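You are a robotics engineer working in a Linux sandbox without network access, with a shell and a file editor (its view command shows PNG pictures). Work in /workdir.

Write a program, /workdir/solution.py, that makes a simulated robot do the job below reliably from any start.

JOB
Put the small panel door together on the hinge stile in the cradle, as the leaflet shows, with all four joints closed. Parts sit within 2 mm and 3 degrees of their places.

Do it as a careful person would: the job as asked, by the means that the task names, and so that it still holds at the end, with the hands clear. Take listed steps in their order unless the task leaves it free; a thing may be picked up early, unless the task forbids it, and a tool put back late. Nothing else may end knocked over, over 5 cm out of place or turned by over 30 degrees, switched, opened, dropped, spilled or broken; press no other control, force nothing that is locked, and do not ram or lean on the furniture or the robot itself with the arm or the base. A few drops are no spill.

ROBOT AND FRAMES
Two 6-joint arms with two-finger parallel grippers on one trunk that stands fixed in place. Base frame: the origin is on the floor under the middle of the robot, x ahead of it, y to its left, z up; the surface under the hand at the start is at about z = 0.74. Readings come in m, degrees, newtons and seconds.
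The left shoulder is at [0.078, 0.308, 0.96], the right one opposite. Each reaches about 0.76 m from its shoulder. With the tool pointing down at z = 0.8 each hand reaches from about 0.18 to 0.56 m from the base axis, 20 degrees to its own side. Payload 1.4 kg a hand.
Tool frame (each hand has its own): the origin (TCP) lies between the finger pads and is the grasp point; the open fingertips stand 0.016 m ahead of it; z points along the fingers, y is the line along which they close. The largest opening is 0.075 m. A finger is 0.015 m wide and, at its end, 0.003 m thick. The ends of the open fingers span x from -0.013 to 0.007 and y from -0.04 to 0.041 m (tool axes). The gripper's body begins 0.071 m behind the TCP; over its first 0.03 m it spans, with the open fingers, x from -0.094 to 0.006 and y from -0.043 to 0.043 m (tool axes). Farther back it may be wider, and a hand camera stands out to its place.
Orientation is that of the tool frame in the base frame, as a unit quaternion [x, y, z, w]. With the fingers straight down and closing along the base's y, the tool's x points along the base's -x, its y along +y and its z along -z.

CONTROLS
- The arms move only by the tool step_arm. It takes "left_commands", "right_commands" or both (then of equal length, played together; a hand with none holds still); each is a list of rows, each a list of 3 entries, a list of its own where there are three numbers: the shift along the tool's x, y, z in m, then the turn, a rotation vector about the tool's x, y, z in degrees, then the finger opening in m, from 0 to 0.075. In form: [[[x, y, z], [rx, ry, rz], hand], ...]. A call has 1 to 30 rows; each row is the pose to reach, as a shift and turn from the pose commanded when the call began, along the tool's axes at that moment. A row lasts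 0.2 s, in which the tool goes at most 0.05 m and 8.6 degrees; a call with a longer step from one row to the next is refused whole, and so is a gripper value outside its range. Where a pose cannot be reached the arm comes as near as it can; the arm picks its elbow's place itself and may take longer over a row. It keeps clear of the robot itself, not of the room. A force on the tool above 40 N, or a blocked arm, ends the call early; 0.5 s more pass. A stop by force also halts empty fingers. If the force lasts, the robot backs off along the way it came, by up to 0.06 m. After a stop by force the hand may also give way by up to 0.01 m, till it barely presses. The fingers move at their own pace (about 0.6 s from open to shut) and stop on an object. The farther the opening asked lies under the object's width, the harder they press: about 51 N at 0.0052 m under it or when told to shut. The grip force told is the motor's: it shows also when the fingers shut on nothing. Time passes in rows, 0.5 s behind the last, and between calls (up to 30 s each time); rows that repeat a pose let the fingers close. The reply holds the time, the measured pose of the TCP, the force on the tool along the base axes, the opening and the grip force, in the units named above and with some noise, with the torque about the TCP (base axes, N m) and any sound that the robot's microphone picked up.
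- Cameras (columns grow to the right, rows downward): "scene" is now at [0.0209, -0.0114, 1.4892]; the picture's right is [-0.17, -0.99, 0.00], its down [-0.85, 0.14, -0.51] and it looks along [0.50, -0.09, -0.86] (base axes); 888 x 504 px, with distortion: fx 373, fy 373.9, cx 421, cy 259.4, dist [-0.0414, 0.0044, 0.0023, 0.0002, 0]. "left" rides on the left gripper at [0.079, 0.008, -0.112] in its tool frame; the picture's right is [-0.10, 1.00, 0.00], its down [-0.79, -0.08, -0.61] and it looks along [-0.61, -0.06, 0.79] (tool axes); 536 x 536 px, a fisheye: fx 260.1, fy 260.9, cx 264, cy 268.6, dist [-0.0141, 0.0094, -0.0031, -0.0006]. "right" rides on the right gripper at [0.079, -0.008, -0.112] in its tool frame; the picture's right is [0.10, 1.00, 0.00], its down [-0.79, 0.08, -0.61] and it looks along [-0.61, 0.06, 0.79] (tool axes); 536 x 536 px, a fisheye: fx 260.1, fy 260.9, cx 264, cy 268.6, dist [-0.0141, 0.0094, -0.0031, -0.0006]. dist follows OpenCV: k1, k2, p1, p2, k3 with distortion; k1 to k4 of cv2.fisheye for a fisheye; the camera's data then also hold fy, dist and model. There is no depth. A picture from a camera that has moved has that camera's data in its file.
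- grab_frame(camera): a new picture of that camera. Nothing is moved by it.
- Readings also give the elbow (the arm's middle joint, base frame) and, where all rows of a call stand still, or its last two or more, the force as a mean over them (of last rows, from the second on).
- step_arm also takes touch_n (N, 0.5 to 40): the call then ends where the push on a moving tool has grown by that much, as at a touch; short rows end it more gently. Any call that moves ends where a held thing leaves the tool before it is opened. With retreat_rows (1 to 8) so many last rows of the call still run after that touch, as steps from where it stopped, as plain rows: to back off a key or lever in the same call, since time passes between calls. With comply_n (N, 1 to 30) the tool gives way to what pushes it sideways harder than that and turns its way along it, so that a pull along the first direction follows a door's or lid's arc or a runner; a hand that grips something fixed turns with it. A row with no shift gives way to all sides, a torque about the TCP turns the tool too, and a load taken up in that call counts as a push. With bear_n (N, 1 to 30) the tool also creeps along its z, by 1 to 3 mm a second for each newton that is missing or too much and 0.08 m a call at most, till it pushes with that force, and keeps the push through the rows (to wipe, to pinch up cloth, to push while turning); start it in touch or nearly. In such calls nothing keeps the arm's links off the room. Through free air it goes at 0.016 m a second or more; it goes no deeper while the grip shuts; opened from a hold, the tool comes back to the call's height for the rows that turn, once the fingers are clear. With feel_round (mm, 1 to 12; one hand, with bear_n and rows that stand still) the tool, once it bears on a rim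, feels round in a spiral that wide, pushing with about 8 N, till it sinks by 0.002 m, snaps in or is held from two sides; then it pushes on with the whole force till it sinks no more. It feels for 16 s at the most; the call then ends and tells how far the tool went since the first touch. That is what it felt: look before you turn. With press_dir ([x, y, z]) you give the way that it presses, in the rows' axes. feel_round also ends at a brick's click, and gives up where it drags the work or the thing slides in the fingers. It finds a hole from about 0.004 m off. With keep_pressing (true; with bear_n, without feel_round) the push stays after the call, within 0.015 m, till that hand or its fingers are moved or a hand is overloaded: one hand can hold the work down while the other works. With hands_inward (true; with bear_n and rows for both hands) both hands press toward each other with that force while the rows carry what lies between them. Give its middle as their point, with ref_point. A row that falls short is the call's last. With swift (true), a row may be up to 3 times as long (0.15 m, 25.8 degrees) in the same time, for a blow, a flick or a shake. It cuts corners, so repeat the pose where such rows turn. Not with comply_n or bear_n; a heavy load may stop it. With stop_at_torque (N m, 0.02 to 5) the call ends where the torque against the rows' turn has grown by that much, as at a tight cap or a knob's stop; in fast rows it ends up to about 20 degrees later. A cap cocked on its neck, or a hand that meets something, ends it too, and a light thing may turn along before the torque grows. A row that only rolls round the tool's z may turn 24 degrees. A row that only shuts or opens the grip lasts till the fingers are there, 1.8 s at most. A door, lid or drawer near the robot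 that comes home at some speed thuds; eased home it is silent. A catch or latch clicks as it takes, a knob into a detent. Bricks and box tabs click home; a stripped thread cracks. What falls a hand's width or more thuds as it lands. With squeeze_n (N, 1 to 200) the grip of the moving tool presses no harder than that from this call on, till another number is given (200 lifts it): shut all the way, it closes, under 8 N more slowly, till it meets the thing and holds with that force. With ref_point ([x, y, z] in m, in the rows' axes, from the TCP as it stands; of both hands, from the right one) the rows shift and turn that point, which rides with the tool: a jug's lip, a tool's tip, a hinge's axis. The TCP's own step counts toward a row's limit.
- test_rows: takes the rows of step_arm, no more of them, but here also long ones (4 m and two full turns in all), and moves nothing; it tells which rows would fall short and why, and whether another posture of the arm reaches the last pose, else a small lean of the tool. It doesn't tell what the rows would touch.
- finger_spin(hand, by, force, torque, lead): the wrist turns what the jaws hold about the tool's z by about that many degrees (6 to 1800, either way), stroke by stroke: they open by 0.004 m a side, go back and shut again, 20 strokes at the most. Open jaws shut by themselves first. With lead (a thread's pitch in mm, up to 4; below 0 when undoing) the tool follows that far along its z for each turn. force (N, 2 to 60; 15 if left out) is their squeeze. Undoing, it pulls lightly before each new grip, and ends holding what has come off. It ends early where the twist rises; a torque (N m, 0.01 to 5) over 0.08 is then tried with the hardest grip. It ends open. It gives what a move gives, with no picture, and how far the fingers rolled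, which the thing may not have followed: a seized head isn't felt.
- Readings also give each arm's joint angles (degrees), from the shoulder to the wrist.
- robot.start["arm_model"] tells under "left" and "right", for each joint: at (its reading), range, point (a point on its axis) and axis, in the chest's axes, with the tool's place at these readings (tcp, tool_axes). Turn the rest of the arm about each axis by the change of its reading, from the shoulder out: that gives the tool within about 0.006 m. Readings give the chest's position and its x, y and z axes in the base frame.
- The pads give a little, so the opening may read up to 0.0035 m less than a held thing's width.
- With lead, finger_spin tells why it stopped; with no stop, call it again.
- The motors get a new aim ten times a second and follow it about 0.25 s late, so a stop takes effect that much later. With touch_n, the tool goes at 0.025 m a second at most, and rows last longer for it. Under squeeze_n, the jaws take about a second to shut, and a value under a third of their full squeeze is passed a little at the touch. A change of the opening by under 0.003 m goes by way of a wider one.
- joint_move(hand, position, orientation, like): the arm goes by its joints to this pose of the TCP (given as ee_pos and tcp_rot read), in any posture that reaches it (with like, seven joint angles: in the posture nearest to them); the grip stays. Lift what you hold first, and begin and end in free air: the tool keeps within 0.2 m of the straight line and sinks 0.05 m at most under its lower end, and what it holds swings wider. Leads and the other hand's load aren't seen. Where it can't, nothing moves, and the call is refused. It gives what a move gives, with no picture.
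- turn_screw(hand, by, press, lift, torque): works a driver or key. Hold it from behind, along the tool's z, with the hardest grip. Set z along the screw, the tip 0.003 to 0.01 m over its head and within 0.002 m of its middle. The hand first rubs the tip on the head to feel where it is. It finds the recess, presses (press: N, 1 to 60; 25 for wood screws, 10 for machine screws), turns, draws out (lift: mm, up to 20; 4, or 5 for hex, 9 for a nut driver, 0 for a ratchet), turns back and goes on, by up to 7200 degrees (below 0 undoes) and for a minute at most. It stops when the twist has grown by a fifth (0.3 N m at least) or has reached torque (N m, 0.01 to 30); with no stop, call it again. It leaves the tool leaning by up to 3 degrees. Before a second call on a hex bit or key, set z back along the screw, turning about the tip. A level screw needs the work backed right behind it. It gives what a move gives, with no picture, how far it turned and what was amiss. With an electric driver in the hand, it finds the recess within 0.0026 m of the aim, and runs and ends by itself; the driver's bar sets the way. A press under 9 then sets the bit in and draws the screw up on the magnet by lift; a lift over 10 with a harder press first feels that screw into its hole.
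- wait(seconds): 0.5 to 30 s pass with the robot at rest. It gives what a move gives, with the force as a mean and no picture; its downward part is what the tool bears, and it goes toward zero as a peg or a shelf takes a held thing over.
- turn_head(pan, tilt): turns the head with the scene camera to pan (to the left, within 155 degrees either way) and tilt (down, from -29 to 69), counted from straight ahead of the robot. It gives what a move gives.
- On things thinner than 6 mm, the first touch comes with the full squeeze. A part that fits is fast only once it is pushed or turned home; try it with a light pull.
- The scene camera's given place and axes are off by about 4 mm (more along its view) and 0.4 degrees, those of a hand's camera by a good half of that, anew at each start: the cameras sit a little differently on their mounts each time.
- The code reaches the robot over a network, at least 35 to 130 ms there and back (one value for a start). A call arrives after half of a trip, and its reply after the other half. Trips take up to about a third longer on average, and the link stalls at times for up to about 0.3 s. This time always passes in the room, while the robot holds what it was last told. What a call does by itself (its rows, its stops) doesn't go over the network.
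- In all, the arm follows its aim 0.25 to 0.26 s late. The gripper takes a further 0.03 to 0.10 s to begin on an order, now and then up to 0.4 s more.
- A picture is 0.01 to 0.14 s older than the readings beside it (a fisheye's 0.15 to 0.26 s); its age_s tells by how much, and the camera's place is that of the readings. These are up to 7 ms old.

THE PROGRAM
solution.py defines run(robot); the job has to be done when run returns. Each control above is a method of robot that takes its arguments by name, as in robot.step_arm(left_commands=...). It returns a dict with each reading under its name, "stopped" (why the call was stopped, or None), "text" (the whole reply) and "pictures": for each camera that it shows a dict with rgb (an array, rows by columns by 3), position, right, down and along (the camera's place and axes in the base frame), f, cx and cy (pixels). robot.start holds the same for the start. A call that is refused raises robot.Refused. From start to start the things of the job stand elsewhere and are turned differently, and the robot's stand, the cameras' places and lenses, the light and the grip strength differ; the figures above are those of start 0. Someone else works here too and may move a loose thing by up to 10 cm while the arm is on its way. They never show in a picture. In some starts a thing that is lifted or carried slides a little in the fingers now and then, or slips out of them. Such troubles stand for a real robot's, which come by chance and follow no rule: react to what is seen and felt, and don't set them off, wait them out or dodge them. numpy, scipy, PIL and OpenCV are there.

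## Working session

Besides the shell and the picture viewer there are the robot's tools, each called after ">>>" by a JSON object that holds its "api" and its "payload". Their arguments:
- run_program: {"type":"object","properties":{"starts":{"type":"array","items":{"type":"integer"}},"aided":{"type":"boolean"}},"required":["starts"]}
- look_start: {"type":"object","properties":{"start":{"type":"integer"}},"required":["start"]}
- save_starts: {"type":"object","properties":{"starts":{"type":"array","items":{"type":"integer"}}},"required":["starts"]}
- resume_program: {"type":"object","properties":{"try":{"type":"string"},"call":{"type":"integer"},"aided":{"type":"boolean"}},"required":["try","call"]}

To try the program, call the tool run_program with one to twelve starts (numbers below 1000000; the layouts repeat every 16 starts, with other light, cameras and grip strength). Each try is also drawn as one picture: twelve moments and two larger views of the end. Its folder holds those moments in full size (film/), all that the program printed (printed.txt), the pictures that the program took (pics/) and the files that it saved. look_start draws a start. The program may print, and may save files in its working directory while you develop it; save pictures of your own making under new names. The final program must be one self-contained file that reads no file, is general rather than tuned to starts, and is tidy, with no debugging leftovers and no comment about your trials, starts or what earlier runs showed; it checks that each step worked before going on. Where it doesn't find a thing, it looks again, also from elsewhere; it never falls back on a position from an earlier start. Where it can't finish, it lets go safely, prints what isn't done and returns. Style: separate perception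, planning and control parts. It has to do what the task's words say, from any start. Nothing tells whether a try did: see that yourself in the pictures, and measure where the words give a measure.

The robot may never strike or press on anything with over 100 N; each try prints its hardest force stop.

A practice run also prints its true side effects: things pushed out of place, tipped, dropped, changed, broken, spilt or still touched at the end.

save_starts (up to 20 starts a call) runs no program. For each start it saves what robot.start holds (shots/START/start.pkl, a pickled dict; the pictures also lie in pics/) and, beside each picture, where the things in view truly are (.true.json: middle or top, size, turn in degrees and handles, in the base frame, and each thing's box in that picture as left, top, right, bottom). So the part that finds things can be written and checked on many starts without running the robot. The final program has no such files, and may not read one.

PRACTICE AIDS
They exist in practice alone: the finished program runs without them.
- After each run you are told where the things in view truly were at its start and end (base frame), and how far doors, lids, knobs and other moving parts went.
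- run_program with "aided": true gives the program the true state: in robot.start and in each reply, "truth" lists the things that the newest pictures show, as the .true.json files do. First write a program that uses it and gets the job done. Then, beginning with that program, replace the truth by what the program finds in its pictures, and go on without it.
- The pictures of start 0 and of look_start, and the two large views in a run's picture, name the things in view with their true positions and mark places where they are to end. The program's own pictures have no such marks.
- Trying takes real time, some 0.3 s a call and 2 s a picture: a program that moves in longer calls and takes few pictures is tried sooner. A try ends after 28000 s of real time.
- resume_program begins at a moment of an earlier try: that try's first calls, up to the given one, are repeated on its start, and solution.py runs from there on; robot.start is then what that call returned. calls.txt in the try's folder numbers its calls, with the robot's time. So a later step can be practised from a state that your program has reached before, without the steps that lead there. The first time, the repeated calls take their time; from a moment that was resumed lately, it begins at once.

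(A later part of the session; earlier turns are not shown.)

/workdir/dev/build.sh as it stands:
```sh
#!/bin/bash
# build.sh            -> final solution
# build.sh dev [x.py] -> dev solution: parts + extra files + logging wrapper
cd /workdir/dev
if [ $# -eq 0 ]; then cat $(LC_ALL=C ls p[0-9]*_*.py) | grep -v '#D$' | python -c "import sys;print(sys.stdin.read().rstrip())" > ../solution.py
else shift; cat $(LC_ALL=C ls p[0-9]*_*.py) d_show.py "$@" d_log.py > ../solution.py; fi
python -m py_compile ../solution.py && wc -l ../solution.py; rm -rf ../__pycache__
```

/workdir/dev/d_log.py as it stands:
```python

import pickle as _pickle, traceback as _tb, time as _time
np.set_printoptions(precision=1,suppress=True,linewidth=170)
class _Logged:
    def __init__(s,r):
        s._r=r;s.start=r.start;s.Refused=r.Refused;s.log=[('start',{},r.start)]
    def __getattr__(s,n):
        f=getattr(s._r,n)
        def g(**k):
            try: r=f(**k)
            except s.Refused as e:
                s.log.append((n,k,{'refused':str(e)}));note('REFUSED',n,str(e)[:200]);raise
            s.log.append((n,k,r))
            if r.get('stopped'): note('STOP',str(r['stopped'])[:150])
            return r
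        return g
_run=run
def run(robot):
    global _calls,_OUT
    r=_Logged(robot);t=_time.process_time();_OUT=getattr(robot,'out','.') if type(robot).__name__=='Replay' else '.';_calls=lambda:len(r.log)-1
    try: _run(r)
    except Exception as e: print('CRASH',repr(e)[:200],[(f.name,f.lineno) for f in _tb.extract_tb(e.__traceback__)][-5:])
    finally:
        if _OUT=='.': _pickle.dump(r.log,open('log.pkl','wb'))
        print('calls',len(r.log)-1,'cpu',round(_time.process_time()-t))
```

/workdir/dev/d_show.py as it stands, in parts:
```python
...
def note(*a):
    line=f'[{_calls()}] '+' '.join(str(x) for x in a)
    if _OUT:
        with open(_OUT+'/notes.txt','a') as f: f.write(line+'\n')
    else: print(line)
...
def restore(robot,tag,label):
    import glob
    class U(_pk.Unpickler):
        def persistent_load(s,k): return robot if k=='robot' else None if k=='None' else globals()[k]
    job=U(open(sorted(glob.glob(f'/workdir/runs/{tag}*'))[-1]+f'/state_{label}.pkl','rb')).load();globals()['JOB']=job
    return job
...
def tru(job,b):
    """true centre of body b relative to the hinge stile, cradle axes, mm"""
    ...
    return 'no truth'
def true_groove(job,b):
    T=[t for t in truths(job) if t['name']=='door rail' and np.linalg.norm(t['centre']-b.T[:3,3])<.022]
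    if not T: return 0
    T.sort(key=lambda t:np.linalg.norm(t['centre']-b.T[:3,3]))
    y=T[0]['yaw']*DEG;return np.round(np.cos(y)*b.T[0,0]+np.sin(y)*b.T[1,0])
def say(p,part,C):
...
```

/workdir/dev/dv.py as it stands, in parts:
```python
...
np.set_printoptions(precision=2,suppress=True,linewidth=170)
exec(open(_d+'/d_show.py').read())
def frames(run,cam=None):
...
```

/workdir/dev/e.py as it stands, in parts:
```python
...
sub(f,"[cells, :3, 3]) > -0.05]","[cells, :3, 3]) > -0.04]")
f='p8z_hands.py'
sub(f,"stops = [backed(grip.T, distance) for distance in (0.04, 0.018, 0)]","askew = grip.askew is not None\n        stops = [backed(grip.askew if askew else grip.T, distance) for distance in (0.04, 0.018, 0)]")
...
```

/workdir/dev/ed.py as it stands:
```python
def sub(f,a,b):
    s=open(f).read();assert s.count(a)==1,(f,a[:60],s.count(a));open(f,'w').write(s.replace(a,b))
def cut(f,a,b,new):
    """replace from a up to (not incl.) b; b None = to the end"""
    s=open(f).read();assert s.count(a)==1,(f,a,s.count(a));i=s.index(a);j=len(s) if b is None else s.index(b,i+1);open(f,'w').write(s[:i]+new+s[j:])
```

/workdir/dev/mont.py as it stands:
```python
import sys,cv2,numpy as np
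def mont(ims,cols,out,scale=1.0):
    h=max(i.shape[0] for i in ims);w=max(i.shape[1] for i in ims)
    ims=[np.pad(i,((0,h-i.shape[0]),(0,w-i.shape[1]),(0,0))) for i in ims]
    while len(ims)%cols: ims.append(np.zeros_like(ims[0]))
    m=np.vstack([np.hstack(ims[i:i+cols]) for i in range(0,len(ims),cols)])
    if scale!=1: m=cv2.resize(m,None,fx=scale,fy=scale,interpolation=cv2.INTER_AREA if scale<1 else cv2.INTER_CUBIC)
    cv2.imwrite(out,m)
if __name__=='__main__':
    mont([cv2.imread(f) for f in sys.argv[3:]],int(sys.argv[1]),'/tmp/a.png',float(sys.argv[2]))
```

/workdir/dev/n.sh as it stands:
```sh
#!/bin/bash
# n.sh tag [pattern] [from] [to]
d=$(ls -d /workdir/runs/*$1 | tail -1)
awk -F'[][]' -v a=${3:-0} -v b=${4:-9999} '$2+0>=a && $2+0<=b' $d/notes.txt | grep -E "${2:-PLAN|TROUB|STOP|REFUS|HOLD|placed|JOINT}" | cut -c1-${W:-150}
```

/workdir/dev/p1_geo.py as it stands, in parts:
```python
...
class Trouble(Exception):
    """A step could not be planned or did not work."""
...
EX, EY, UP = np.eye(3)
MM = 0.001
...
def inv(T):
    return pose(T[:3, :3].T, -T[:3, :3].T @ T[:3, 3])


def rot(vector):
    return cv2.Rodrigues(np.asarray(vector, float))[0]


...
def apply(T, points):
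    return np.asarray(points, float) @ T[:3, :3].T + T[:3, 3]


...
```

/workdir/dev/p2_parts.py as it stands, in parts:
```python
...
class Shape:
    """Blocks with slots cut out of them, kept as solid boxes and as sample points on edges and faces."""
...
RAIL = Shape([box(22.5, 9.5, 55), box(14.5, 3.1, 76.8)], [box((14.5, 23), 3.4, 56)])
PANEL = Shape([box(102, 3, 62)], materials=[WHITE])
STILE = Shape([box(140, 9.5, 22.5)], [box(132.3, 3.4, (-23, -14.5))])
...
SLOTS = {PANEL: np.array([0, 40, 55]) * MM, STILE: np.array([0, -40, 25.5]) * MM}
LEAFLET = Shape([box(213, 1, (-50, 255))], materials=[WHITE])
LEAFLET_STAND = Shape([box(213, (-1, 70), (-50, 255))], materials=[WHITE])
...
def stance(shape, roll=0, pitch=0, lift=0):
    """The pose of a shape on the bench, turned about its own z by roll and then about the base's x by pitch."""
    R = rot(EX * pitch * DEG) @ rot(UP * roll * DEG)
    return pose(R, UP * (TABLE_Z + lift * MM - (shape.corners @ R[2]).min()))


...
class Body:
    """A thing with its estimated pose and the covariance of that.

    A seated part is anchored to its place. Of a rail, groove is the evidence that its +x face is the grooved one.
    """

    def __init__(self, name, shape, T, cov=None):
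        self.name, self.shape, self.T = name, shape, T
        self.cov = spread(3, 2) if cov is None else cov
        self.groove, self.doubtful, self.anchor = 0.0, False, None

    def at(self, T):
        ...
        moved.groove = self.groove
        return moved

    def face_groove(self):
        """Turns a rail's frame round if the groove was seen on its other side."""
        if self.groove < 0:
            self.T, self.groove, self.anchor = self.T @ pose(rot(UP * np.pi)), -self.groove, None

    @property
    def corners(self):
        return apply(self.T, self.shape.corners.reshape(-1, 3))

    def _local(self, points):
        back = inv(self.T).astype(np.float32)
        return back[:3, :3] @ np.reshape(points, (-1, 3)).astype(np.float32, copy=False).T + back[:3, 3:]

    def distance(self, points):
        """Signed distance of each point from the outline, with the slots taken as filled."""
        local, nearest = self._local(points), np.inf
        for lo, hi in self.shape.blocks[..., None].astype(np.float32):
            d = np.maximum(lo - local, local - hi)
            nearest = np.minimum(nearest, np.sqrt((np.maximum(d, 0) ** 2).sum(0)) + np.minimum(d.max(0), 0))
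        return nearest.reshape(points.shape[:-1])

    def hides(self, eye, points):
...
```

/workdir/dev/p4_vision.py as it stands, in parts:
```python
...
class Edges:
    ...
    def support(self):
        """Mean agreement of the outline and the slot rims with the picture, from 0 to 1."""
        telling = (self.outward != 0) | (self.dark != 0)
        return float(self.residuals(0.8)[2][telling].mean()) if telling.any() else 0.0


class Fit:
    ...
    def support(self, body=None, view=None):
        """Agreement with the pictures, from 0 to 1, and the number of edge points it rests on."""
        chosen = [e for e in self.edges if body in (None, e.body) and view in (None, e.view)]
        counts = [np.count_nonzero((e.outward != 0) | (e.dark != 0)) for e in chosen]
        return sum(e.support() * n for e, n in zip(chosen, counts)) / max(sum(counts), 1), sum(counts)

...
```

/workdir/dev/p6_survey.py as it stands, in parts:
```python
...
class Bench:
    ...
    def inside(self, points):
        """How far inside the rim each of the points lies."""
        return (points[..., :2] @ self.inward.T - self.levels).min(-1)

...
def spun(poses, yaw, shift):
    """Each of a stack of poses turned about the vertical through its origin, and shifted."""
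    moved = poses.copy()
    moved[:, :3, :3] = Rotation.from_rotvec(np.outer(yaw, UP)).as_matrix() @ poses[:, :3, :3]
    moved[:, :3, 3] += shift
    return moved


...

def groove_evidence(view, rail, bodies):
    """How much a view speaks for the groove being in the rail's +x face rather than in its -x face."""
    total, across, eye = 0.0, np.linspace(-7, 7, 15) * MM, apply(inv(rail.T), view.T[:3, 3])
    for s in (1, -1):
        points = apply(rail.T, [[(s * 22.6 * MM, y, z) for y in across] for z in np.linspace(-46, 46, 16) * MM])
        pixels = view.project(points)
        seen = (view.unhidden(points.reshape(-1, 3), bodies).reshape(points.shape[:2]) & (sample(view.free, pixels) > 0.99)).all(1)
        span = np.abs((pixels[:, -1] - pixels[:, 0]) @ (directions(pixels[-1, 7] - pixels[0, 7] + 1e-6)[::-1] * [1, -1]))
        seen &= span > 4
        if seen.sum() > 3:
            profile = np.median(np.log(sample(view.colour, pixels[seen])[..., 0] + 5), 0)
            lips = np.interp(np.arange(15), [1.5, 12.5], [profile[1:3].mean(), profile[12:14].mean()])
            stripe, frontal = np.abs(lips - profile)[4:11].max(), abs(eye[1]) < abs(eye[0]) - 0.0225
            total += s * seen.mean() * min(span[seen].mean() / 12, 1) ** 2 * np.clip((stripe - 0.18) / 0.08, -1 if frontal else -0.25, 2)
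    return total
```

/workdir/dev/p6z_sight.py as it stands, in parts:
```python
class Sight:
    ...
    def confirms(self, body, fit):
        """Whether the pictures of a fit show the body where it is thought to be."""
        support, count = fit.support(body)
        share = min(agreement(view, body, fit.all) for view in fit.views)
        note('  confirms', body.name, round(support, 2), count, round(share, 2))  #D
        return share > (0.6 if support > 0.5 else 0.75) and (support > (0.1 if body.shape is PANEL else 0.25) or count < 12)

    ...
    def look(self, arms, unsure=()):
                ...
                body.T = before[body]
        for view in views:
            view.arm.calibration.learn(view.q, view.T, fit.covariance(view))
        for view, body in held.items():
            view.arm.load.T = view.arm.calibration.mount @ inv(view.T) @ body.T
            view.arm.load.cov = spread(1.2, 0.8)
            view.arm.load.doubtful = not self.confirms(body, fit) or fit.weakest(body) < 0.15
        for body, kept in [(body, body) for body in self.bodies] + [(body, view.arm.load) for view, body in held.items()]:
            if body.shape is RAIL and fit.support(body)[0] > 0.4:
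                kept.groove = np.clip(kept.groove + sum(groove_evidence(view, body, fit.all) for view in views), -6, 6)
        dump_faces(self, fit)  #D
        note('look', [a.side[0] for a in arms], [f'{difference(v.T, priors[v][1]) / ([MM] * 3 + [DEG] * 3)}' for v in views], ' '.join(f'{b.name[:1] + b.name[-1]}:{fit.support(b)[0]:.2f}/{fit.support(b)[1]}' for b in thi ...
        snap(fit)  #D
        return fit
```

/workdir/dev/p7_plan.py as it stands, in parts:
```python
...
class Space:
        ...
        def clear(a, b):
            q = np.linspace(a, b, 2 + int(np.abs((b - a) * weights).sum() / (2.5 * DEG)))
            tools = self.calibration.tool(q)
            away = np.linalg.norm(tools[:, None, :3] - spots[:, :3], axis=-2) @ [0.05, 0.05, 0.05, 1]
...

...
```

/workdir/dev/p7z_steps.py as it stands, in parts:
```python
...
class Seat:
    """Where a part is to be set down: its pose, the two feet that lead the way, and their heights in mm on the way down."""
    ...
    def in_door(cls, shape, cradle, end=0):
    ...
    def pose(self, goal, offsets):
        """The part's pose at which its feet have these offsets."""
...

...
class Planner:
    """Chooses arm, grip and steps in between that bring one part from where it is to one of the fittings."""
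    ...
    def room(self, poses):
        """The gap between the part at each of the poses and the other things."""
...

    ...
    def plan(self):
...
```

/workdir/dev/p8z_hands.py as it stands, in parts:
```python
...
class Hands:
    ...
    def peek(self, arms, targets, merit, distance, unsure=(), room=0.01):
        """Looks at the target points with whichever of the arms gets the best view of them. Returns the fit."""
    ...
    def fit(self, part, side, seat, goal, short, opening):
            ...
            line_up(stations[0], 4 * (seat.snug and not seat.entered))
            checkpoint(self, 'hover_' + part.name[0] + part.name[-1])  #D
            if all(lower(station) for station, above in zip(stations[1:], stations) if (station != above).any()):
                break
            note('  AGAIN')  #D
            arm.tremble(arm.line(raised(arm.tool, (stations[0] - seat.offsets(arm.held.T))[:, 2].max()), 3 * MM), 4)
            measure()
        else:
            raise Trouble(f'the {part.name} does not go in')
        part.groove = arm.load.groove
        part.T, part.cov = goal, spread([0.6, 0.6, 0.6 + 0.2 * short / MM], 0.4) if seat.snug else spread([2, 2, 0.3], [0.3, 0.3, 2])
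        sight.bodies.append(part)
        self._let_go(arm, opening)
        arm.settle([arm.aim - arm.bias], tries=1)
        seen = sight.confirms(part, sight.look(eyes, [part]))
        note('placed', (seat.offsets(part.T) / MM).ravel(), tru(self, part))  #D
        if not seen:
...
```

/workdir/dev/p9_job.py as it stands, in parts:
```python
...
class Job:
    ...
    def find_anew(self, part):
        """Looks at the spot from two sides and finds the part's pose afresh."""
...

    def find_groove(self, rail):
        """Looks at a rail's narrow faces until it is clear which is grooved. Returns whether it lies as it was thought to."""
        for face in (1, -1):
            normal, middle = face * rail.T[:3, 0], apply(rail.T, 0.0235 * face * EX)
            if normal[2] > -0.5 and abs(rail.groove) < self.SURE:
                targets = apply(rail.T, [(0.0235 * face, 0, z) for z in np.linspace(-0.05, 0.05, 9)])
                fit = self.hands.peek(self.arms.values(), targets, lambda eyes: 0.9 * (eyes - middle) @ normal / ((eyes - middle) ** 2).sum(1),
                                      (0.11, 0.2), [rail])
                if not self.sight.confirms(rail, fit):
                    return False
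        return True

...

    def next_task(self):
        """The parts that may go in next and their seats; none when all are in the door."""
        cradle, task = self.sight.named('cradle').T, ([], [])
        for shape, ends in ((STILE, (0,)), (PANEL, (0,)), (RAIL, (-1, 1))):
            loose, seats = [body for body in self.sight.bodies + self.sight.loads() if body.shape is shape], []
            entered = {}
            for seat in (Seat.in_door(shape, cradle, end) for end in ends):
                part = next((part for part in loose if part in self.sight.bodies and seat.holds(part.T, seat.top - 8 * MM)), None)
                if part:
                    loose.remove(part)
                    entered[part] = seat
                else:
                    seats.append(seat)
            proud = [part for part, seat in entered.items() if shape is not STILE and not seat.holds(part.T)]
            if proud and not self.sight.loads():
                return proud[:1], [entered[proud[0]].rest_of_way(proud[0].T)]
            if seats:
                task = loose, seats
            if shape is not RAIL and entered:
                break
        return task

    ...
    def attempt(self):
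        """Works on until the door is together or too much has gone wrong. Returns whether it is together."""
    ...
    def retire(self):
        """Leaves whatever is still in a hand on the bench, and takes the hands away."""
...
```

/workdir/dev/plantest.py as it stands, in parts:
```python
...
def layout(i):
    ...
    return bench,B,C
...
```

```bash
cd /workdir/dev; sed -n 76,100p d_show.py; PYTHONPATH=. python - <<'E'
from ed import *
sub('p2_parts.py',"LEAFLET = Shape(","GROOVE_AXES = {RAIL: np.eye(3), STILE: rot(EY * np.pi / 2)}  # x points out of the grooved face, z runs along the groove.\nLEAFLET = Shape(")
sub('p2_parts.py',"Of a rail, groove is the evidence that its +x face is the grooved one.","Of a rail or stile, groove is the evidence that its groove is on the side assumed.")
sub('p2_parts.py','''    def face_groove(self):
        """Turns a rail's frame round if the groove was seen on its other side."""
        if self.groove < 0:
            self.T, self.groove, self.anchor = self.T @ pose(rot(UP * np.pi)), -self.groove, None
''','''    @property
    def groove_frame(self):
        return self.T @ pose(GROOVE_AXES[self.shape])

    def face_groove(self):
        """Turns the part's frame round if the groove was seen on its other side."""
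        if self.groove < 0:
            self.T, self.groove, self.anchor = self.T @ pose(rot(GROOVE_AXES[self.shape][:, 2] * np.pi)), -self.groove, None
''')
sub('p6_survey.py','''def groove_evidence(view, rail, bodies):
    """How much a view speaks for the groove being in the rail's +x face rather than in its -x face."""
    total, across, eye = 0.0, np.linspace(-7, 7, 15) * MM, apply(inv(rail.T), view.T[:3, 3])
    for s in (1, -1):
        points = apply(rail.T, [[(s * 22.6 * MM, y, z) for y in across] for z in np.linspace(-46, 46, 16) * MM])
''','''def groove_evidence(view, part, bodies):
    """How much a view speaks for the groove being in the face assumed rather than in the opposite one."""
    total, across, eye = 0.0, np.linspace(-7, 7, 15) * MM, apply(inv(part.groove_frame), view.T[:3, 3])
    along = np.linspace(-1, 1, 16) * min(0.84 * part.shape.blocks[0].max(), 0.09)
    for s in (1, -1):
        points = apply(part.groove_frame, [[(s * 22.6 * MM, y, z) for y in across] for z in along])
''')
sub('p6z_sight.py',"if body.shape is RAIL and fit.support(body)[0] > 0.4:","if body.shape in GROOVE_AXES and fit.support(body)[0] > 0.4:")
cut('p9_job.py',"    def find_groove(self, rail):","    def next_task(self):",'''    def find_groove(self, part):
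        """Looks at a part's narrow faces until it is clear which is grooved. Returns whether it lies as it was thought to."""
        for face in (1, -1) * (part.shape in GROOVE_AXES):
            normal, middle = face * part.groove_frame[:3, 0], apply(part.groove_frame, 0.0235 * face * EX)
            if normal[2] > -0.5 and abs(part.groove) < self.SURE:
                targets = apply(part.groove_frame, [(0.0235 * face, 0, z) for z in np.linspace(-0.05, 0.05, 9)])
                fit = self.hands.peek(self.arms.values(), targets, lambda eyes: 0.9 * (eyes - middle) @ normal / ((eyes - middle) ** 2).sum(1),
                                      (0.11, 0.2), [part])
                if not self.sight.confirms(part, fit):
                    return False
        return True

    def inspect(self, part):
        """Looks closely at a loose part until its stance and its grooved side are clear."""
        if part.doubtful or not self.find_groove(part):
            part = self.find_anew(part)
            self.find_groove(part)
        part.face_groove()
        if part.shape is not PANEL: note('groove', part.name, round(part.groove, 1), 'true', true_groove(self, part))  #D

''')
sub('p8z_hands.py',"""            raise Trouble(f'the {part.name} does not go in')""","""            arm.load.groove = min(arm.load.groove, 0.5)
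            raise Trouble(f'the {part.name} does not go in')""")
sub('d_show.py',"def true_groove(job,b):\n","def true_groove(job,b):\n    if b.shape is STILE: return tru(job,b)+f' zup {b.T[2,2]:.1f}'\n")
sub('p6z_sight.py',"""                kept.groove = np.clip(kept""","""                if body.shape is STILE: note('  stile groove', round(kept.groove, 1), [round(groove_evidence(view, body, fit.all), 2) for view in views])  #D
                kept.groove = np.clip(kept""")
E
grep -n "GROOVE_AXES = " -B3 -A2 p2_parts.py | cut -c1-120; cat e11.py; cat plantest.py
```

```text
    return o

def dump_faces(sight,fit):
    if not _OUT: return
    for b in fit.bodies:
        if b.shape is not RAIL or fit.support(b)[0]<.4: continue
        g=(b.groove>3 or b not in sight.bodies) or true_groove(JOB,b)
        for v in fit.views:
            for s in (1,-1):
                P=apply(b.T,[[(s*22.6*MM,y,z) for y in np.linspace(-12,12,49)*MM] for z in np.linspace(-52,52,36)*MM]);px=v.project(P)
                seen=(v.unhidden(P.reshape(-1,3),fit.all).reshape(P.shape[:2])&(sample(v.free,px)>.99))[:,8:-8].all(1)
                if seen.sum()>5:
                    with open(_OUT+'/faces.pkl','ab') as f: _pk.dump(dict(call=_calls(),label=int(g)*s,held=b not in sight.bodies,rgb=sample(v.lens['rgb'].astype(np.float32),px),seen=seen,px=px,eye=apply(inv(b.T),v.T[:3,3]),up=b.T[2,:3],s=s),f)
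119-PANEL_REST = Shape([box(60, 75, 15)], [box(61, (36, 44), (-7, 16)), box(61, (-50.5, -29.5), (3, 16))])
120-FULL_REST = Shape([box(60, 75, 15), box(102, (37, 43), (-7, 117)), box(140, (-49.5, -30.5), (3, 48))], materials=[WO
121-SLOTS = {PANEL: np.array([0, 40, 55]) * MM, STILE: np.array([0, -40, 25.5]) * MM}
122:GROOVE_AXES = {RAIL: np.eye(3), STILE: rot(EY * np.pi / 2)}  # x points out of the grooved face, z runs along the gr
123-LEAFLET = Shape([box(213, 1, (-50, 255))], materials=[WHITE])
124-LEAFLET_STAND = Shape([box(213, (-1, 70), (-50, 255))], materials=[WHITE])
def run(robot):
    job=restore(robot,'021_start64','done151')
    job.hands.mishaps=[]
    print(job.attempt());job.retire()
from dv import *
LAY=pickle.load(open('layouts.pkl','rb'))
def layout(i):
    b,B=LAY[i];bench=Bench.__new__(Bench);c=b[:,:2];e=np.roll(c,-1,0)-c;bench.inward=directions(e[:,::-1]*[-1,1]);bench.levels=(c*bench.inward).sum(1);bench.front=np.argmin(e[:,1]);B={n:Body(n,globals()[s],T) for n,s,T in B};C=B['cradle'].T
    if i==1: B['rail 2'].T=spun(stance(RAIL,0,64)[None],np.array([-16*DEG]),[.542,.217,0])[0]
    if i==8: B['rail 1'].T=spun(stance(RAIL,0,90,19)[None],np.array([-43*DEG]),[.567,.169,0])[0]
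    if i==10: B['rail 2'].T=spun(stance(RAIL,90,90)[None],np.array([B['rail 2'].T[1,2]*0+np.arctan2(B['rail 2'].T[0,2],-B['rail 2'].T[1,2])]),[*B['rail 2'].T[:2,3],0])[0]
    return bench,B,C
cal={s:Calibration(s) for s in SIDES}
if __name__=='__main__':
  for i in map(int,sys.argv[2:]) if sys.argv[2:] else range(16):
    bench,B,C=layout(i);t=time.time()
    def P(n,F): return Planner(cal,bench,[b for b in B.values() if b is not B[n]],B[n],F).plan()
    F=[Seat.in_door(RAIL,C,e) for e in (-1,1)]
    if 'r' in sys.argv[1]:
      for n in ('rail 1','rail 2'):
        print(i,n,B[n].T[:2,3],' || '.join(say(P(n,[f]),B[n],C) for f in F),round(time.time()-t))
    B['rail 1'].T,B['rail 2'].T=F[0].home,F[1].home
    if 'p' in sys.argv[1]:
      for n,sh in (('panel',PANEL),('stile',STILE)):
        f=Seat.in_door(sh,C);print(i,n,say(P(n,[f]),B[n],C),round(time.time()-t));B[n].T=f.home
```

```bash
cd /workdir/dev; cat dv.py | head -30; cat > stiletest.py <<'E'
from plantest import *
rng=np.random.default_rng(int(sys.argv[1]))
for i in map(int,sys.argv[2:]):
    bench,B,C=layout(i)
    F=[Seat.in_door(RAIL,C,e) for e in (-1,1)];B['rail 1'].T,B['rail 2'].T=F[0].home,F[1].home;B['panel'].T=Seat.in_door(PANEL,C).home
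    f=Seat.in_door(STILE,C);s=B['stile'];rest=[b for b in B.values() if b is not s];T0=s.T
    for kind,(roll,pitch) in dict(upside=(0,180),side=(0,90)).items():
        while True:
            T=spun(stance(STILE,roll,pitch)[None],rng.uniform(0,6.28,1),[*((T0[:2,3]+C[:2,3])/2+rng.uniform(-.15,.15,2)),0])[0];s.T=T
            if Planner(cal,bench,rest,s,[]).room(T[None])[0]>.004 and bench.inside(s.corners).min()>-.03: break
        t=time.time();print(i,kind,T[:2,3].round(2),round(np.degrees(np.arctan2(T[1,0],T[0,0]))))
        for k in range(6):
            p=Planner(cal,bench,rest,s,[f]).plan();print('    ',say(p,s,C),round(time.time()-t))
            if not p.steps: break
            last=p.steps[-1]
            if last[0]=='drag': s.T=last[2][-1]@inv(last[2][0])@s.T
            elif last[2] is f: break
            else: s.T=last[3]
E
./build.sh dev; (python stiletest.py 0 0 8 5 > /tmp/s0.txt 2>&1 &  python stiletest.py 1 2 12 13 > /tmp/s1.txt 2>&1; wait); cat /tmp/s0.txt /tmp/s1.txt
```

```text
import glob,os,pickle,sys,json,time
_d=os.path.dirname(os.path.abspath(__file__))
for _f in sorted(glob.glob(_d+'/p[0-9]*_*.py')): exec(compile(open(_f).read(),_f,'exec'))
from mont import mont
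np.set_printoptions(precision=2,suppress=True,linewidth=170)
exec(open(_d+'/d_show.py').read())
def frames(run,cam=None):
    L=pickle.load(open(glob.glob(f'{_d}/../runs/{run}*/log.pkl')[0],'rb'));last=None;out=[]
    for n,kw,r in L:
        if 'left_ee_pos' in r: last=r
        for c,p in r.get('pictures',{}).items():
            if cam in (None,c): out.append((c,p,last,kw))
    return out
def mkview(c,p,last):
    v=View(p);v.side=None if c=='scene' else c
    if v.side:
        v.q=joints(c,v.read@inv(camera_mount(c)))
        v.cover([v.image_of(apply(inv(camera_mount(c)),wire(h))) for h in hand_outline(last[c+'_grip_width'])],3)
    return v
def armcov(v,deg=2.):
    J=jacobian(v.side,v.q,v.T[:3,3]);return J@np.diag((np.array([.5,.5,.5,1,1,1])*deg*DEG)**2)@J.T+spread(2,.3)
def localize(v,bodies,cov,others=()):
    T0=v.T.copy();best=None
    for T in search(v,cov,[v],bodies,others):
        v.T=T;f=Fit([v],bodies,others).loosen(v,cov,T0).solve();s=f.support()
        if best is None or s[0]*s[1]>best[0]: best=(s[0]*s[1],v.T,s,f)
    v.T=best[1];return best[2]
def dims(fits,shape,fixed,names=None):
    """joint solve of plane offsets of a shape"""
    planes=sorted({(k,round(p[k]*1000,2)) for p,q,n1,n2,c in shape.lines for k in range(3) if p[k]==q[k]})
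2535 ../solution.py
0 upside [ 0.37 -0.21] -51
     -1.2 take r w19/47 at[-1  0 -1] tilt7; HAND [0.39 0.11 1.09] to w19 at[-96   0  16]; fit l x0.0 z[10  0 -1] short 0 2
0 side [ 0.64 -0.35] -71
     -2.4 take r w45/73 at[-50   9   0] tilt45; HAND [0.45 0.12 1.05] to w19 at[29  0 19]; fit l x0.0 z[ 9  0 -5] short 0 1
8 upside [ 0.63 -0.25] 146
     -2.2 take l w19/37 at[116   0 -12] tilt52; HAND [0.41 0.02 1.08] to w19 at[28  0 12]; fit r x0.0 z[-8  0 -6] short 0 1
8 side [ 0.57 -0.21] -119
     -7.9 take r w45/73 at[ 5 12  0] tilt38; lay [0.52 0.1 ] 1
     -1.5 take l w45/73 at[22 11  0] tilt0; HAND [ 0.33 -0.04  0.96] to w19 at[-51   0  11]; fit r x0.0 z[-9  0 -5] short 0 3
5 upside [ 0.66 -0.07] 142
     -4.6 drag r by [  60. -120.    0.] tilt 43 w0.055 4
     -4.5 drag r by [ 15. -15.   0.] tilt 43 w0.055 6
     -4.8 drag r by [ 45. -30.   0.] tilt 43 w0 9
     -4.5 drag r by [ -30. -135.    0.] tilt 43 w0 11
     -1.9 take r w19/47 at[115   0 -14] tilt38; HAND [0.46 0.01 1.07] to w19 at[50  0 13]; fit l x0.0 z[ 7  0 -7] short 0 12
5 side [ 0.41 -0.12] -99
     -1.9 take r w45/73 at[28 11  0] tilt45; HAND [0.38 0.05 1.03] to w19 at[-48   0  14]; fit l x0.0 z[ 5  0 -9] short 0 2
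2 upside [ 0.41 -0.09] 100
     -1.1 take l w19/47 at[3 0 0] tilt22; HAND [0.41 0.01 0.96] to w19 at[-73   0  10]; fit r x-0.0 z[-9  0 -4] short 0 2
2 side [ 0.41 -0.14] -77
     -1.6 take r w45/73 at[-20  13   0] tilt15; HAND [0.45 0.01 1.07] to w19 at[51  0 10]; fit l x-0.0 z[ 9  0 -4] short 0 3
12 upside [ 0.44 -0.14] 69
     -1.4 take r w19/47 at[-2  0  0] tilt15; HAND [0.49 0.01 1.06] to w19 at[96  0 16]; fit l x0.0 z[10  0 -1] short 0 1
12 side [ 0.42 -0.2 ] 99
     -1.8 take r w45/73 at[-3 13  0] tilt23; HAND [ 0.56 -0.07  0.99] to w19 at[96  0 16]; fit l x0.0 z[10  0 -1] short 0 1
13 upside [ 0.58 -0.19] -101
     -1.1 take r w19/47 at[ 1  0 -1] tilt8; HAND [0.43 0.01 1.1 ] to w19 at[-73   0  11]; fit l x0.0 z[ 9  0 -5] short 0 2
13 side [ 0.61 -0.27] -56
     -1.7 take r w45/73 at[-25  13   0] tilt23; HAND [ 0.46 -0.01  1.02] to w19 at[51  0 11]; fit l x0.0 z[ 9  0 -5] short 0 2
```

```bash
cd /workdir/dev; ls ../runs/023_start88/ | grep state; sed -n 372,378p ../runs/023_start88/calls.txt | cut -c1-100; cat > e12.py <<'E'
def run(robot):
    job=restore(robot,'023_start88','done374')
    job.hands.mishaps=[]
    print(job.attempt());job.retire()
E
./build.sh dev e12.py
```

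```text
state_done111.pkl
state_done138.pkl
state_done184.pkl
state_done293.pkl
state_done323.pkl
state_done374.pkl
state_hover_pl.pkl
state_hover_r1.pkl
state_hover_r2.pkl
state_hover_se.pkl
372 988.7 s step_arm
373 991.8 s step_arm
374 991.9 s grab_frame
375 997.4 s step_arm
376 997.5 s grab_frame
377 1001.4 s step_arm
378 1007.7 s step_arm
2539 ../solution.py
```

>>> {"api": "resume_program", "payload": {"try": "023_start88", "call": 374, "aided": true}}

```text
start 88: the program ran to its end; ended at 1520 s after 215 calls; force stops 0; side effects: none; picture: runs/024_start88/film.png
truly, at the start (base frame, m): door rail middle [0.581, 0.143, 0.749], turned -140.0 degrees; door rail middle [0.57, 0.166, 0.768], turned -43.0 degrees; plywood panel middle [0.465, -0.202, 0.81], turned -74.0 degrees; plain stile middle [0.388, -0.224, 0.78], turned -74.0 degrees; panel rest middle [0.427, -0.213, 0.755], turned -74.0 degrees
truly, at the end (base frame, m): door rail middle [0.708, 0.071, 0.854], turned -135.0 degrees; door rail middle [0.553, -0.218, 0.749], turned -10.0 degrees; plywood panel middle [0.664, -0.003, 0.836], turned -138.0 degrees; plain stile middle [0.619, -0.017, 0.91], turned -135.0 degrees; brass door pull middle [-0.011, -0.633, 0.754], turned -40.0 degrees; panel rest middle [0.426, -0.213, 0.755], turned -74.0 degrees; cardboard tray left inner wall middle [-0.097, -0.733, 0.741], turned to 0.0 degrees (shut 90.0, open 0.0)
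truly, parts that move: cardboard tray left inner wall turns from 90 (shut) to 0 (open) degrees: 0 at the start, 0 to 0 on the way, 0 at the end
Setback: the stile is not where it was put.
Setback: the stile is not seen on top of the door.
Setback: the stile is not seen on top of the door.
Setback: the stile is not seen on top of the door.
Setback: the stile is not seen on top of the door.
Setback: the stile is not seen on top of the door.
Setback: the stile is not seen on top of the door.
Setback: the stile is not seen on top of the door.
False
calls 215 cpu 129
```

```bash
cd /workdir/dev; W=200 ./n.sh 024_start88 "PLAN|TROUB|STOP|REFUS|HOLD|placed|JOINT|groove|feet|station|jigg|watcher|in hand|AGAIN" | head -90
```

```text
[5]   stile groove 0.0 [np.float64(0.58)]
[5] groove stile 0.6 true est-true [ 2.6 -1.3  1.2] tilt 180 zup 1.0
[5] PLAN stile -0.4 take r w19/47 at[28  0 12] tilt53; fit r x0.0 z[-8  0 -6] short 0
[12]   stile groove 0.6 [np.float64(1.0)]
[15]   stile groove 1.6 [np.float64(1.0)]
[17]   stile groove 2.6 [np.float64(1.0)]
[20]   stile groove 3.6 [0.0]
[23]   stile groove 3.6 [0.0]
[23] in hand [ 0.2  0.2 -0.2 -0.4  0.3 -0.1] est-true [ 4.3 -0.   1.4] tilt 178
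[28] watcher [ -46.8 -202.2   57.8] own [1. 0. 0.]
[30]   stile groove 3.6 [0.0, 0.0]
[30]     feet [ 1.5  0.9 53.1  1.5 -0.6 57.4] tilt [-0.4 -1.  -0.4] F [-0.9  0.8 -2.3] est-true [ 2.5  1.7 -2.2] tilt 179
[34]   stile groove 3.6 [0.0, 0.0]
[34]     feet [ 1.8 -0.5 26.8  1.8 -0.  27.7] tilt [-0.5 -0.2  0.1] F [-0.1  0.1 -0.6] est-true [ 3.1  2.8 -2.3] tilt 180
[38]   stile groove 3.6 [0.0, 0.0]
[38]     feet [ 0.3  1.4 29.3  0.2  0.6 29.4] tilt [-0.  -0.  -0.2] F [-1.5  0.5 -0.3] est-true [ 3.1  2.4 -1.1] tilt 179
[41]   stile groove 3.6 [0.0, 0.0]
[41]     feet [ 0.5  0.  29.   0.5  0.4 29.4] tilt [-0.1 -0.1  0.1] F [-1.4 -0.3 -0.6] est-true [ 3.3  3.1 -1.3] tilt 179
[41]   station [26. 31.]
[44]   stile groove 3.6 [0.0, 0.0]
[44]     feet [-1.1  2.  30.2 -1.2  0.6 32.9] tilt [ 0.1 -0.7 -0.4] F [ 0.4  0.6 -0.1] est-true [ 2.8  2.6 -1. ] tilt 179
[45]   jiggled 0 [ 2.6  0.8 20.8  2.5 -0.5 26.7]
[48]   stile groove 3.6 [0.0, 0.0]
[48]     feet [-1.9 -0.1 33.1 -1.9 -0.6 34.3] tilt [ 0.3 -0.3 -0.1] F [-1.2 -0.9 -1.6] est-true [ 3.   3.1 -0.8] tilt 179
[49]   jiggled 1 [ 1.8 -0.8 21.   1.7 -1.  25.3]
[52]   stile groove 3.6 [0.0, 0.0]
[52]     feet [-0.5  0.3 30.1 -0.5  0.6 32. ] tilt [-0.  -0.5  0.1] F [-2.2 -1.2 -1.2] est-true [ 2.9  2.6 -1.5] tilt 179
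[55]   stile groove 3.6 [0.0, 0.0]
[55]     feet [-1.7 -1.1 31.9 -1.7 -0.3 33.4] tilt [ 0.1 -0.3  0.2] F [ 0.3  0.8 -0.7] est-true [ 3.1  2.8 -0.8] tilt 179
[56]   jiggled 2 [ 1.  -1.  20.7  0.9 -1.1 26.8]
[59]   stile groove 3.6 [0.0, 0.0]
[59]     feet [-1.8  2.2 27.  -1.8  1.1 28.3] tilt [ 0.2 -0.3 -0.3] F [ 1.2 -0.2 -2.3] est-true [ 2.3  4.4 -0.9] tilt 179
[59]   station [17. 25.]
[62]   stile groove 3.6 [0.0, 0.0]
[62]     feet [-3.6  1.6 27.4 -3.6  1.5 30.4] tilt [ 0.5 -0.7 -0. ] F [ 2.1  0.6 -0.6] est-true [ 2.5  4.9 -0.6] tilt 179
[63]   jiggled 0 [ 2.  -0.  21.6  2.  -0.8 26.4]
[66]   stile groove 3.6 [0.0, 0.0]
[66]     feet [-4.1  2.5 22.  -4.1  1.9 24.5] tilt [ 0.6 -0.6 -0.1] F [ 1.9 -0.1 -1.5] est-true [ 2.8  4.8 -2.2] tilt 179
[67]   jiggled 1 [-1.2  1.9 21.  -1.2  1.5 24.3]
[70]   stile groove 3.6 [0.0, 0.0]
[70]     feet [-1.4  0.  23.7 -1.4  1.2 28.5] tilt [ 0.2 -1.2  0.3] F [-1.6  0.3 -0.8] est-true [ 2.4  4.8 -2.4] tilt 179
[73]   stile groove 3.6 [0.0, 0.0]
[73]     feet [-0.1 -1.2 29.1 -0.1  0.6 31.9] tilt [-0.1 -0.7  0.4] F [ 3.1  1.6 -0.9] est-true [ 3.2  4.7 -1. ] tilt 179
[74]   jiggled 2 [-0.1 -0.6 20.1 -0.1 -0.3 24.8]
[77]   stile groove 3.6 [0.0, 0.0]
[77]     feet [-2.9  1.1 24.7 -2.9  0.5 28.1] tilt [ 0.1 -0.8 -0.1] F [-2.  -0.2 -1.6] est-true [ 2.4  5.  -2.1] tilt 179
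[78]   jiggled 3 [-2.7  0.6 21.1 -2.7  0.9 22.7]
[81]   stile groove 3.6 [0.0, 0.0]
[81]     feet [-1.7  0.2 24.  -1.8  0.5 28.3] tilt [ 0.4 -1.1  0.1] F [ 1.9  1.9 -0.5] est-true [ 2.8  5.2 -1.3] tilt 179
[82]   jiggled 4 [-3.1  0.9 19.2 -3.2  0.5 22.4]
[85]   stile groove 3.6 [0.0, 0.0]
[85]     feet [-2.3 -0.3 21.3 -2.3 -0.1 26. ] tilt [ 0.  -1.2  0. ] F [-0.8 -0.7 -0.9] est-true [ 1.5  4.  -1.8] tilt 179
[85]   station [17. 17.]
[88]   stile groove 3.6 [0.0, 0.0]
[88]     feet [-2.5 -0.4 21.8 -2.6  0.  18.8] tilt [0.  0.7 0.1] F [-0.8 -0.9 -1.2] est-true [ 2.   4.1 -2.2] tilt 179
[89]   jiggled 0 [-2.3 -1.  21.  -2.3 -0.3 16. ]
[92]   stile groove 3.6 [0.0, 0.0]
[92]     feet [-2.7 -1.3 22.1 -2.7 -0.7 19.4] tilt [0.2 0.7 0.1] F [1.  0.8 0.3] est-true [ 1.1  3.9 -1.8] tilt 179
[93]   jiggled 1 [-2.4  0.9 20.8 -2.4  1.2 16.9]
[96]   stile groove 3.6 [0.0, 0.0]
[96]     feet [-3.   0.7 22.4 -3.1  1.  17.6] tilt [0.2 1.2 0.1] F [ 1.8 -0.2 -0.8] est-true [ 1.   4.3 -1.5] tilt 178
[99]   stile groove 3.6 [0.0, 0.0]
[99]     feet [-1.7 -0.4 23.1 -1.8 -0.6 18. ] tilt [ 0.1  1.3 -0.1] F [-0.5  0.2 -0.9] est-true [ 1.6  3.7 -2. ] tilt 178
[100]   jiggled 2 [-1.3 -0.3 20.4 -1.4 -0.  16.1]
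[103]   stile groove 3.6 [0.0, 0.0]
[103]     feet [-3.5  1.5 22.3 -3.5  1.8 18. ] tilt [0.3 1.1 0.1] F [-2.4 -0.7 -0.4] est-true [ 1.1  4.3 -1.3] tilt 178
[104]   jiggled 3 [-2.  -0.  20.9 -2.   0.4 16. ]
[107]   stile groove 3.6 [0.0, 0.0]
[107]     feet [-1.8  1.9 22.4 -1.8  1.6 18.3] tilt [ 0.   1.  -0.1] F [0.6 0.5 0.2] est-true [ 2.1  3.8 -2.1] tilt 179
[108]   jiggled 4 [ 0.8 -0.  17.5  0.8 -0.5 14.9]
[111]   stile groove 3.6 [0.0, 0.0]
[111]     feet [-5.3 -2.2 22.6 -5.3  0.1 17.4] tilt [0.6 1.3 0.5] F [2.4 1.  0.6] est-true [-0.6  3.   0.5] tilt 178
[111]   AGAIN
[114]   stile groove 3.6 [0.0, 0.0]
[114]     feet [-6.9 -3.3 35.3 -7.   0.6 28.1] tilt [0.3 1.8 1. ] F [ 2.4  1.3 -0.4] est-true [0.1 2.  0.2] tilt 178
[118]   stile groove 3.6 [0.0, 0.0]
[118]     feet [ 1.5  1.9 31.3  1.5  1.5 31.1] tilt [ 0.1  0.  -0.1] F [-1.3 -1.1 -1.6] est-true [-0.6  2.4 -0.3] tilt 179
[122]   stile groove 3.6 [0.0, 0.0]
[122]     feet [-0.  -0.9 30.3 -0.   0.5 30.3] tilt [-0.   0.   0.3] F [ 1.   0.1 -1.6] est-true [ 0.7  1.9 -0.2] tilt 179
[126]   stile groove 3.6 [0.0, 0.0]
[126]     feet [-0.3  0.  38.1 -0.3  0.8 36.8] tilt [0.4 0.3 0.2] F [-2.2 -1.  -1.2] est-true [-0.2  1.7 -0. ] tilt 179
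[126]   station [26. 31.]
[129]   stile groove 3.6 [0.0, 0.0]
[129]     feet [-0.   3.  22.1 -0.1  0.7 27.7] tilt [-0.1 -1.4 -0.6] F [ 0.3  0.1 -1.5] est-true [-0.6  1.9 -0.6] tilt 179
[129]   station [17. 25.]
[132]   stile groove 3.6 [0.0, 0.0]
[132]     feet [ 0.8  0.6 16.   0.7 -0.3 23.7] tilt [ 0.5 -1.9 -0.2] F [ 1.9  0.6 -0.2] est-true [-0.7  2.   0.3] tilt 178
[132]   station [17. 17.]
[135]   stile groove 3.6 [0.0, 0.0]
[135]     feet [ 1.1 -0.4 10.4  1.1 -0.1 11.9] tilt [ 0.  -0.4  0.1] F [-1.9 -0.5 -1.4] est-true [ 0.9  2.6 -0.4] tilt 180
```

View /workdir/runs/024_start88/film.png

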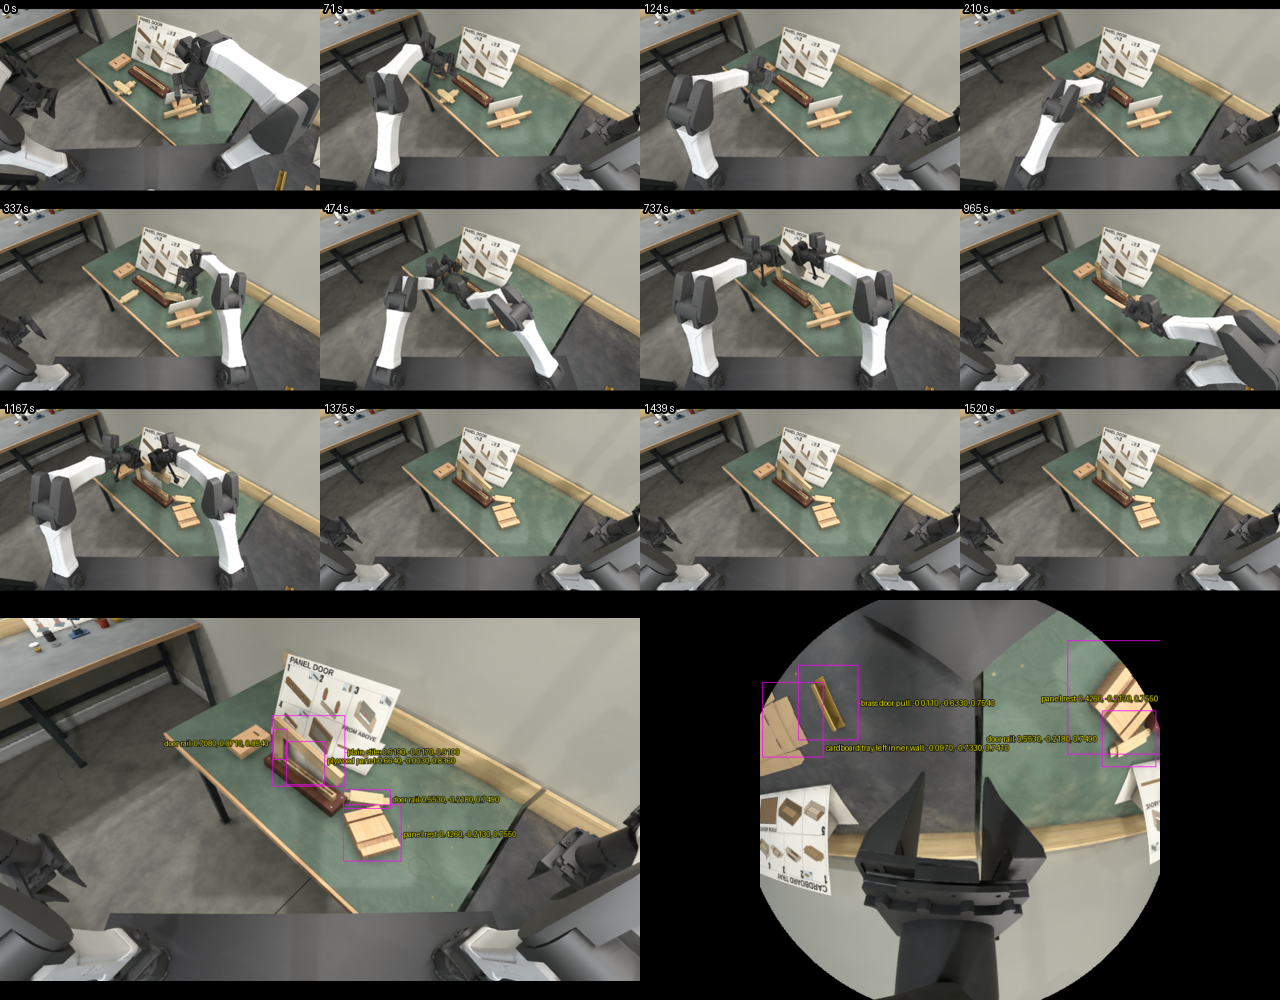

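```bash
cd /workdir/dev; W=200 ./n.sh 024_start88 "stock|discover|look" 0 31; W=200 ./n.sh 024_start88 "stock|discover|TROUB|placed|JOINT|confirms" 135 175; python - <<'E'
import cv2,numpy as np,glob
f=sorted(glob.glob('/workdir/runs/024_start88/film/*.png'));print(f)
a=[cv2.imread(x) for x in f[6:10]];print(a[0].shape)
a=[cv2.resize(x[40:340,150:650],None,fx=1.4,fy=1.4) for x in a]
cv2.imwrite('/tmp/a.jpg',np.vstack([np.hstack(a[:2]),np.hstack(a[2:])]))
E
```

```text
[2] stock panel rest:1.00 rail rest:1.00 rail 1:0.39 rail 2:0.99 panel:0.99 stile:0.55
[2] discover stile ([0.67, 0.81, 65.0, 1.57], array([397.1, -62.7, 762.5]), array([-0., -0., 10.]))
[2] discover rail 1 ([0.89, 0.69, 33.0, 1.66], array([ 548.9, -211.1,  749.5]), array([ 0., 10., -0.]))
[5] look ['l'] ['[-1.1 -1.1 -0.7  0.2 -0.4  0.3]'] ce:0.28/123 pt:0.64/179 pl:0.10/10 se:0.78/276 r1:0.71/16
[12] look ['r'] ['[-0.7 -0.  -0.   0.1 -0.2  0.2]'] ce:0.23/62 pt:0.55/250 rt:0.36/20 r2:0.37/10 pl:0.01/9 se:0.71/115 r1:0.68/16
[15] look ['r'] ['[-0.2  0.   0.1  0.  -0.1 -0.1]'] ce:0.16/63 pt:0.49/251 rt:0.43/18 r2:0.49/31 pl:0.05/7 se:0.67/100 r1:0.52/3
[17] look ['r'] ['[-0.7 -0.2 -0.1 -0.1  0.1 -0. ]'] ce:0.18/52 pt:0.37/244 rt:0.19/7 r2:0.34/18 pl:0.02/5 se:0.62/87
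[20] look ['r'] ['[-0.1  0.7 -0.   0.  -0.2  0. ]'] ce:0.29/75 pt:0.32/234 r2:0.23/9 pl:0.03/3 se:0.61/68
[23] look ['r'] ['[-0.4  0.1  0.2 -0.1 -0.1  0.1]'] ce:0.17/68 pt:0.50/249 pl:0.06/16 r1:0.58/10 se:0.62/68
[30] look ['r', 'l'] ['[-0.6 -0.8 -0.3  0.1  0.3  0. ]', '[ 0.4 -1.6 -1.8 -0.2  0.1 -0.1]'] ce:0.29/124 pt:0.79/41 rt:0.70/10 r2:0.15/81 pl:0.02/102 r1:0.54/27 se:0.69/228
[135]   confirms stile 0.52 253 1.0
[138]   confirms stile 0.57 253 1.0
[141]   confirms stile 0.59 254 1.0
[146]   confirms stile 0.06 316 0.71
[146] placed [-0. -0.  0.  0.  0.  0.] est-true [-14.8   0.7  19.5] tilt 169
[146] TROUBLE the stile is not where it was put
[153] stock panel rest:1.00 rail rest:1.00 rail 2:0.89 panel:0.99 rail 1:1.00 stile:0.83
[156] JOINTS [0. 0.] (np.float64(0.0013812456560351816), np.int64(167)) est-true [-14.8   0.7  19.5] tilt 169
[156]   confirms stile 0.0 167 0.84
[156] TROUBLE the stile is not seen on top of the door
[162] stock panel rest:1.00 rail rest:1.00 rail 2:0.90 panel:0.99 rail 1:1.00 stile:0.83
[165] JOINTS [0. 0.] (np.float64(0.0007409496987537833), np.int64(162)) est-true [-14.8   0.7  19.5] tilt 169
[165]   confirms stile 0.0 162 0.84
[165] TROUBLE the stile is not seen on top of the door
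[171] stock panel rest:1.00 rail rest:1.00 rail 2:0.89 panel:0.99 rail 1:1.00 stile:0.82
[174] JOINTS [0. 0.] (np.float64(0.038480691592231504), np.int64(104)) est-true [-14.8   0.7  19.5] tilt 169
[174]   confirms stile 0.04 104 0.79
[174] TROUBLE the stile is not seen on top of the door
['/workdir/runs/024_start88/film/00_0s.png', '/workdir/runs/024_start88/film/01_71s.png', '/workdir/runs/024_start88/film/02_124s.png', '/workdir/runs/024_start88/film/03_210s.png', '/workdir/runs/024_start88/film/04_337s.png', '/workdir/runs/024_start88/film/05_474s.png', '/workdir/runs/024_start88/film/06_737s.png', '/workdir/runs/024_start88/film/07_965s.png', '/workdir/runs/024_start88/film/08_1167s.png', '/workdir/runs/024_start88/film/09_1375s.png', '/workdir/runs/024_start88/film/10_1439s.png', '/workdir/runs/024_start88/film/11_1520s.png']
(400, 640, 3)
```

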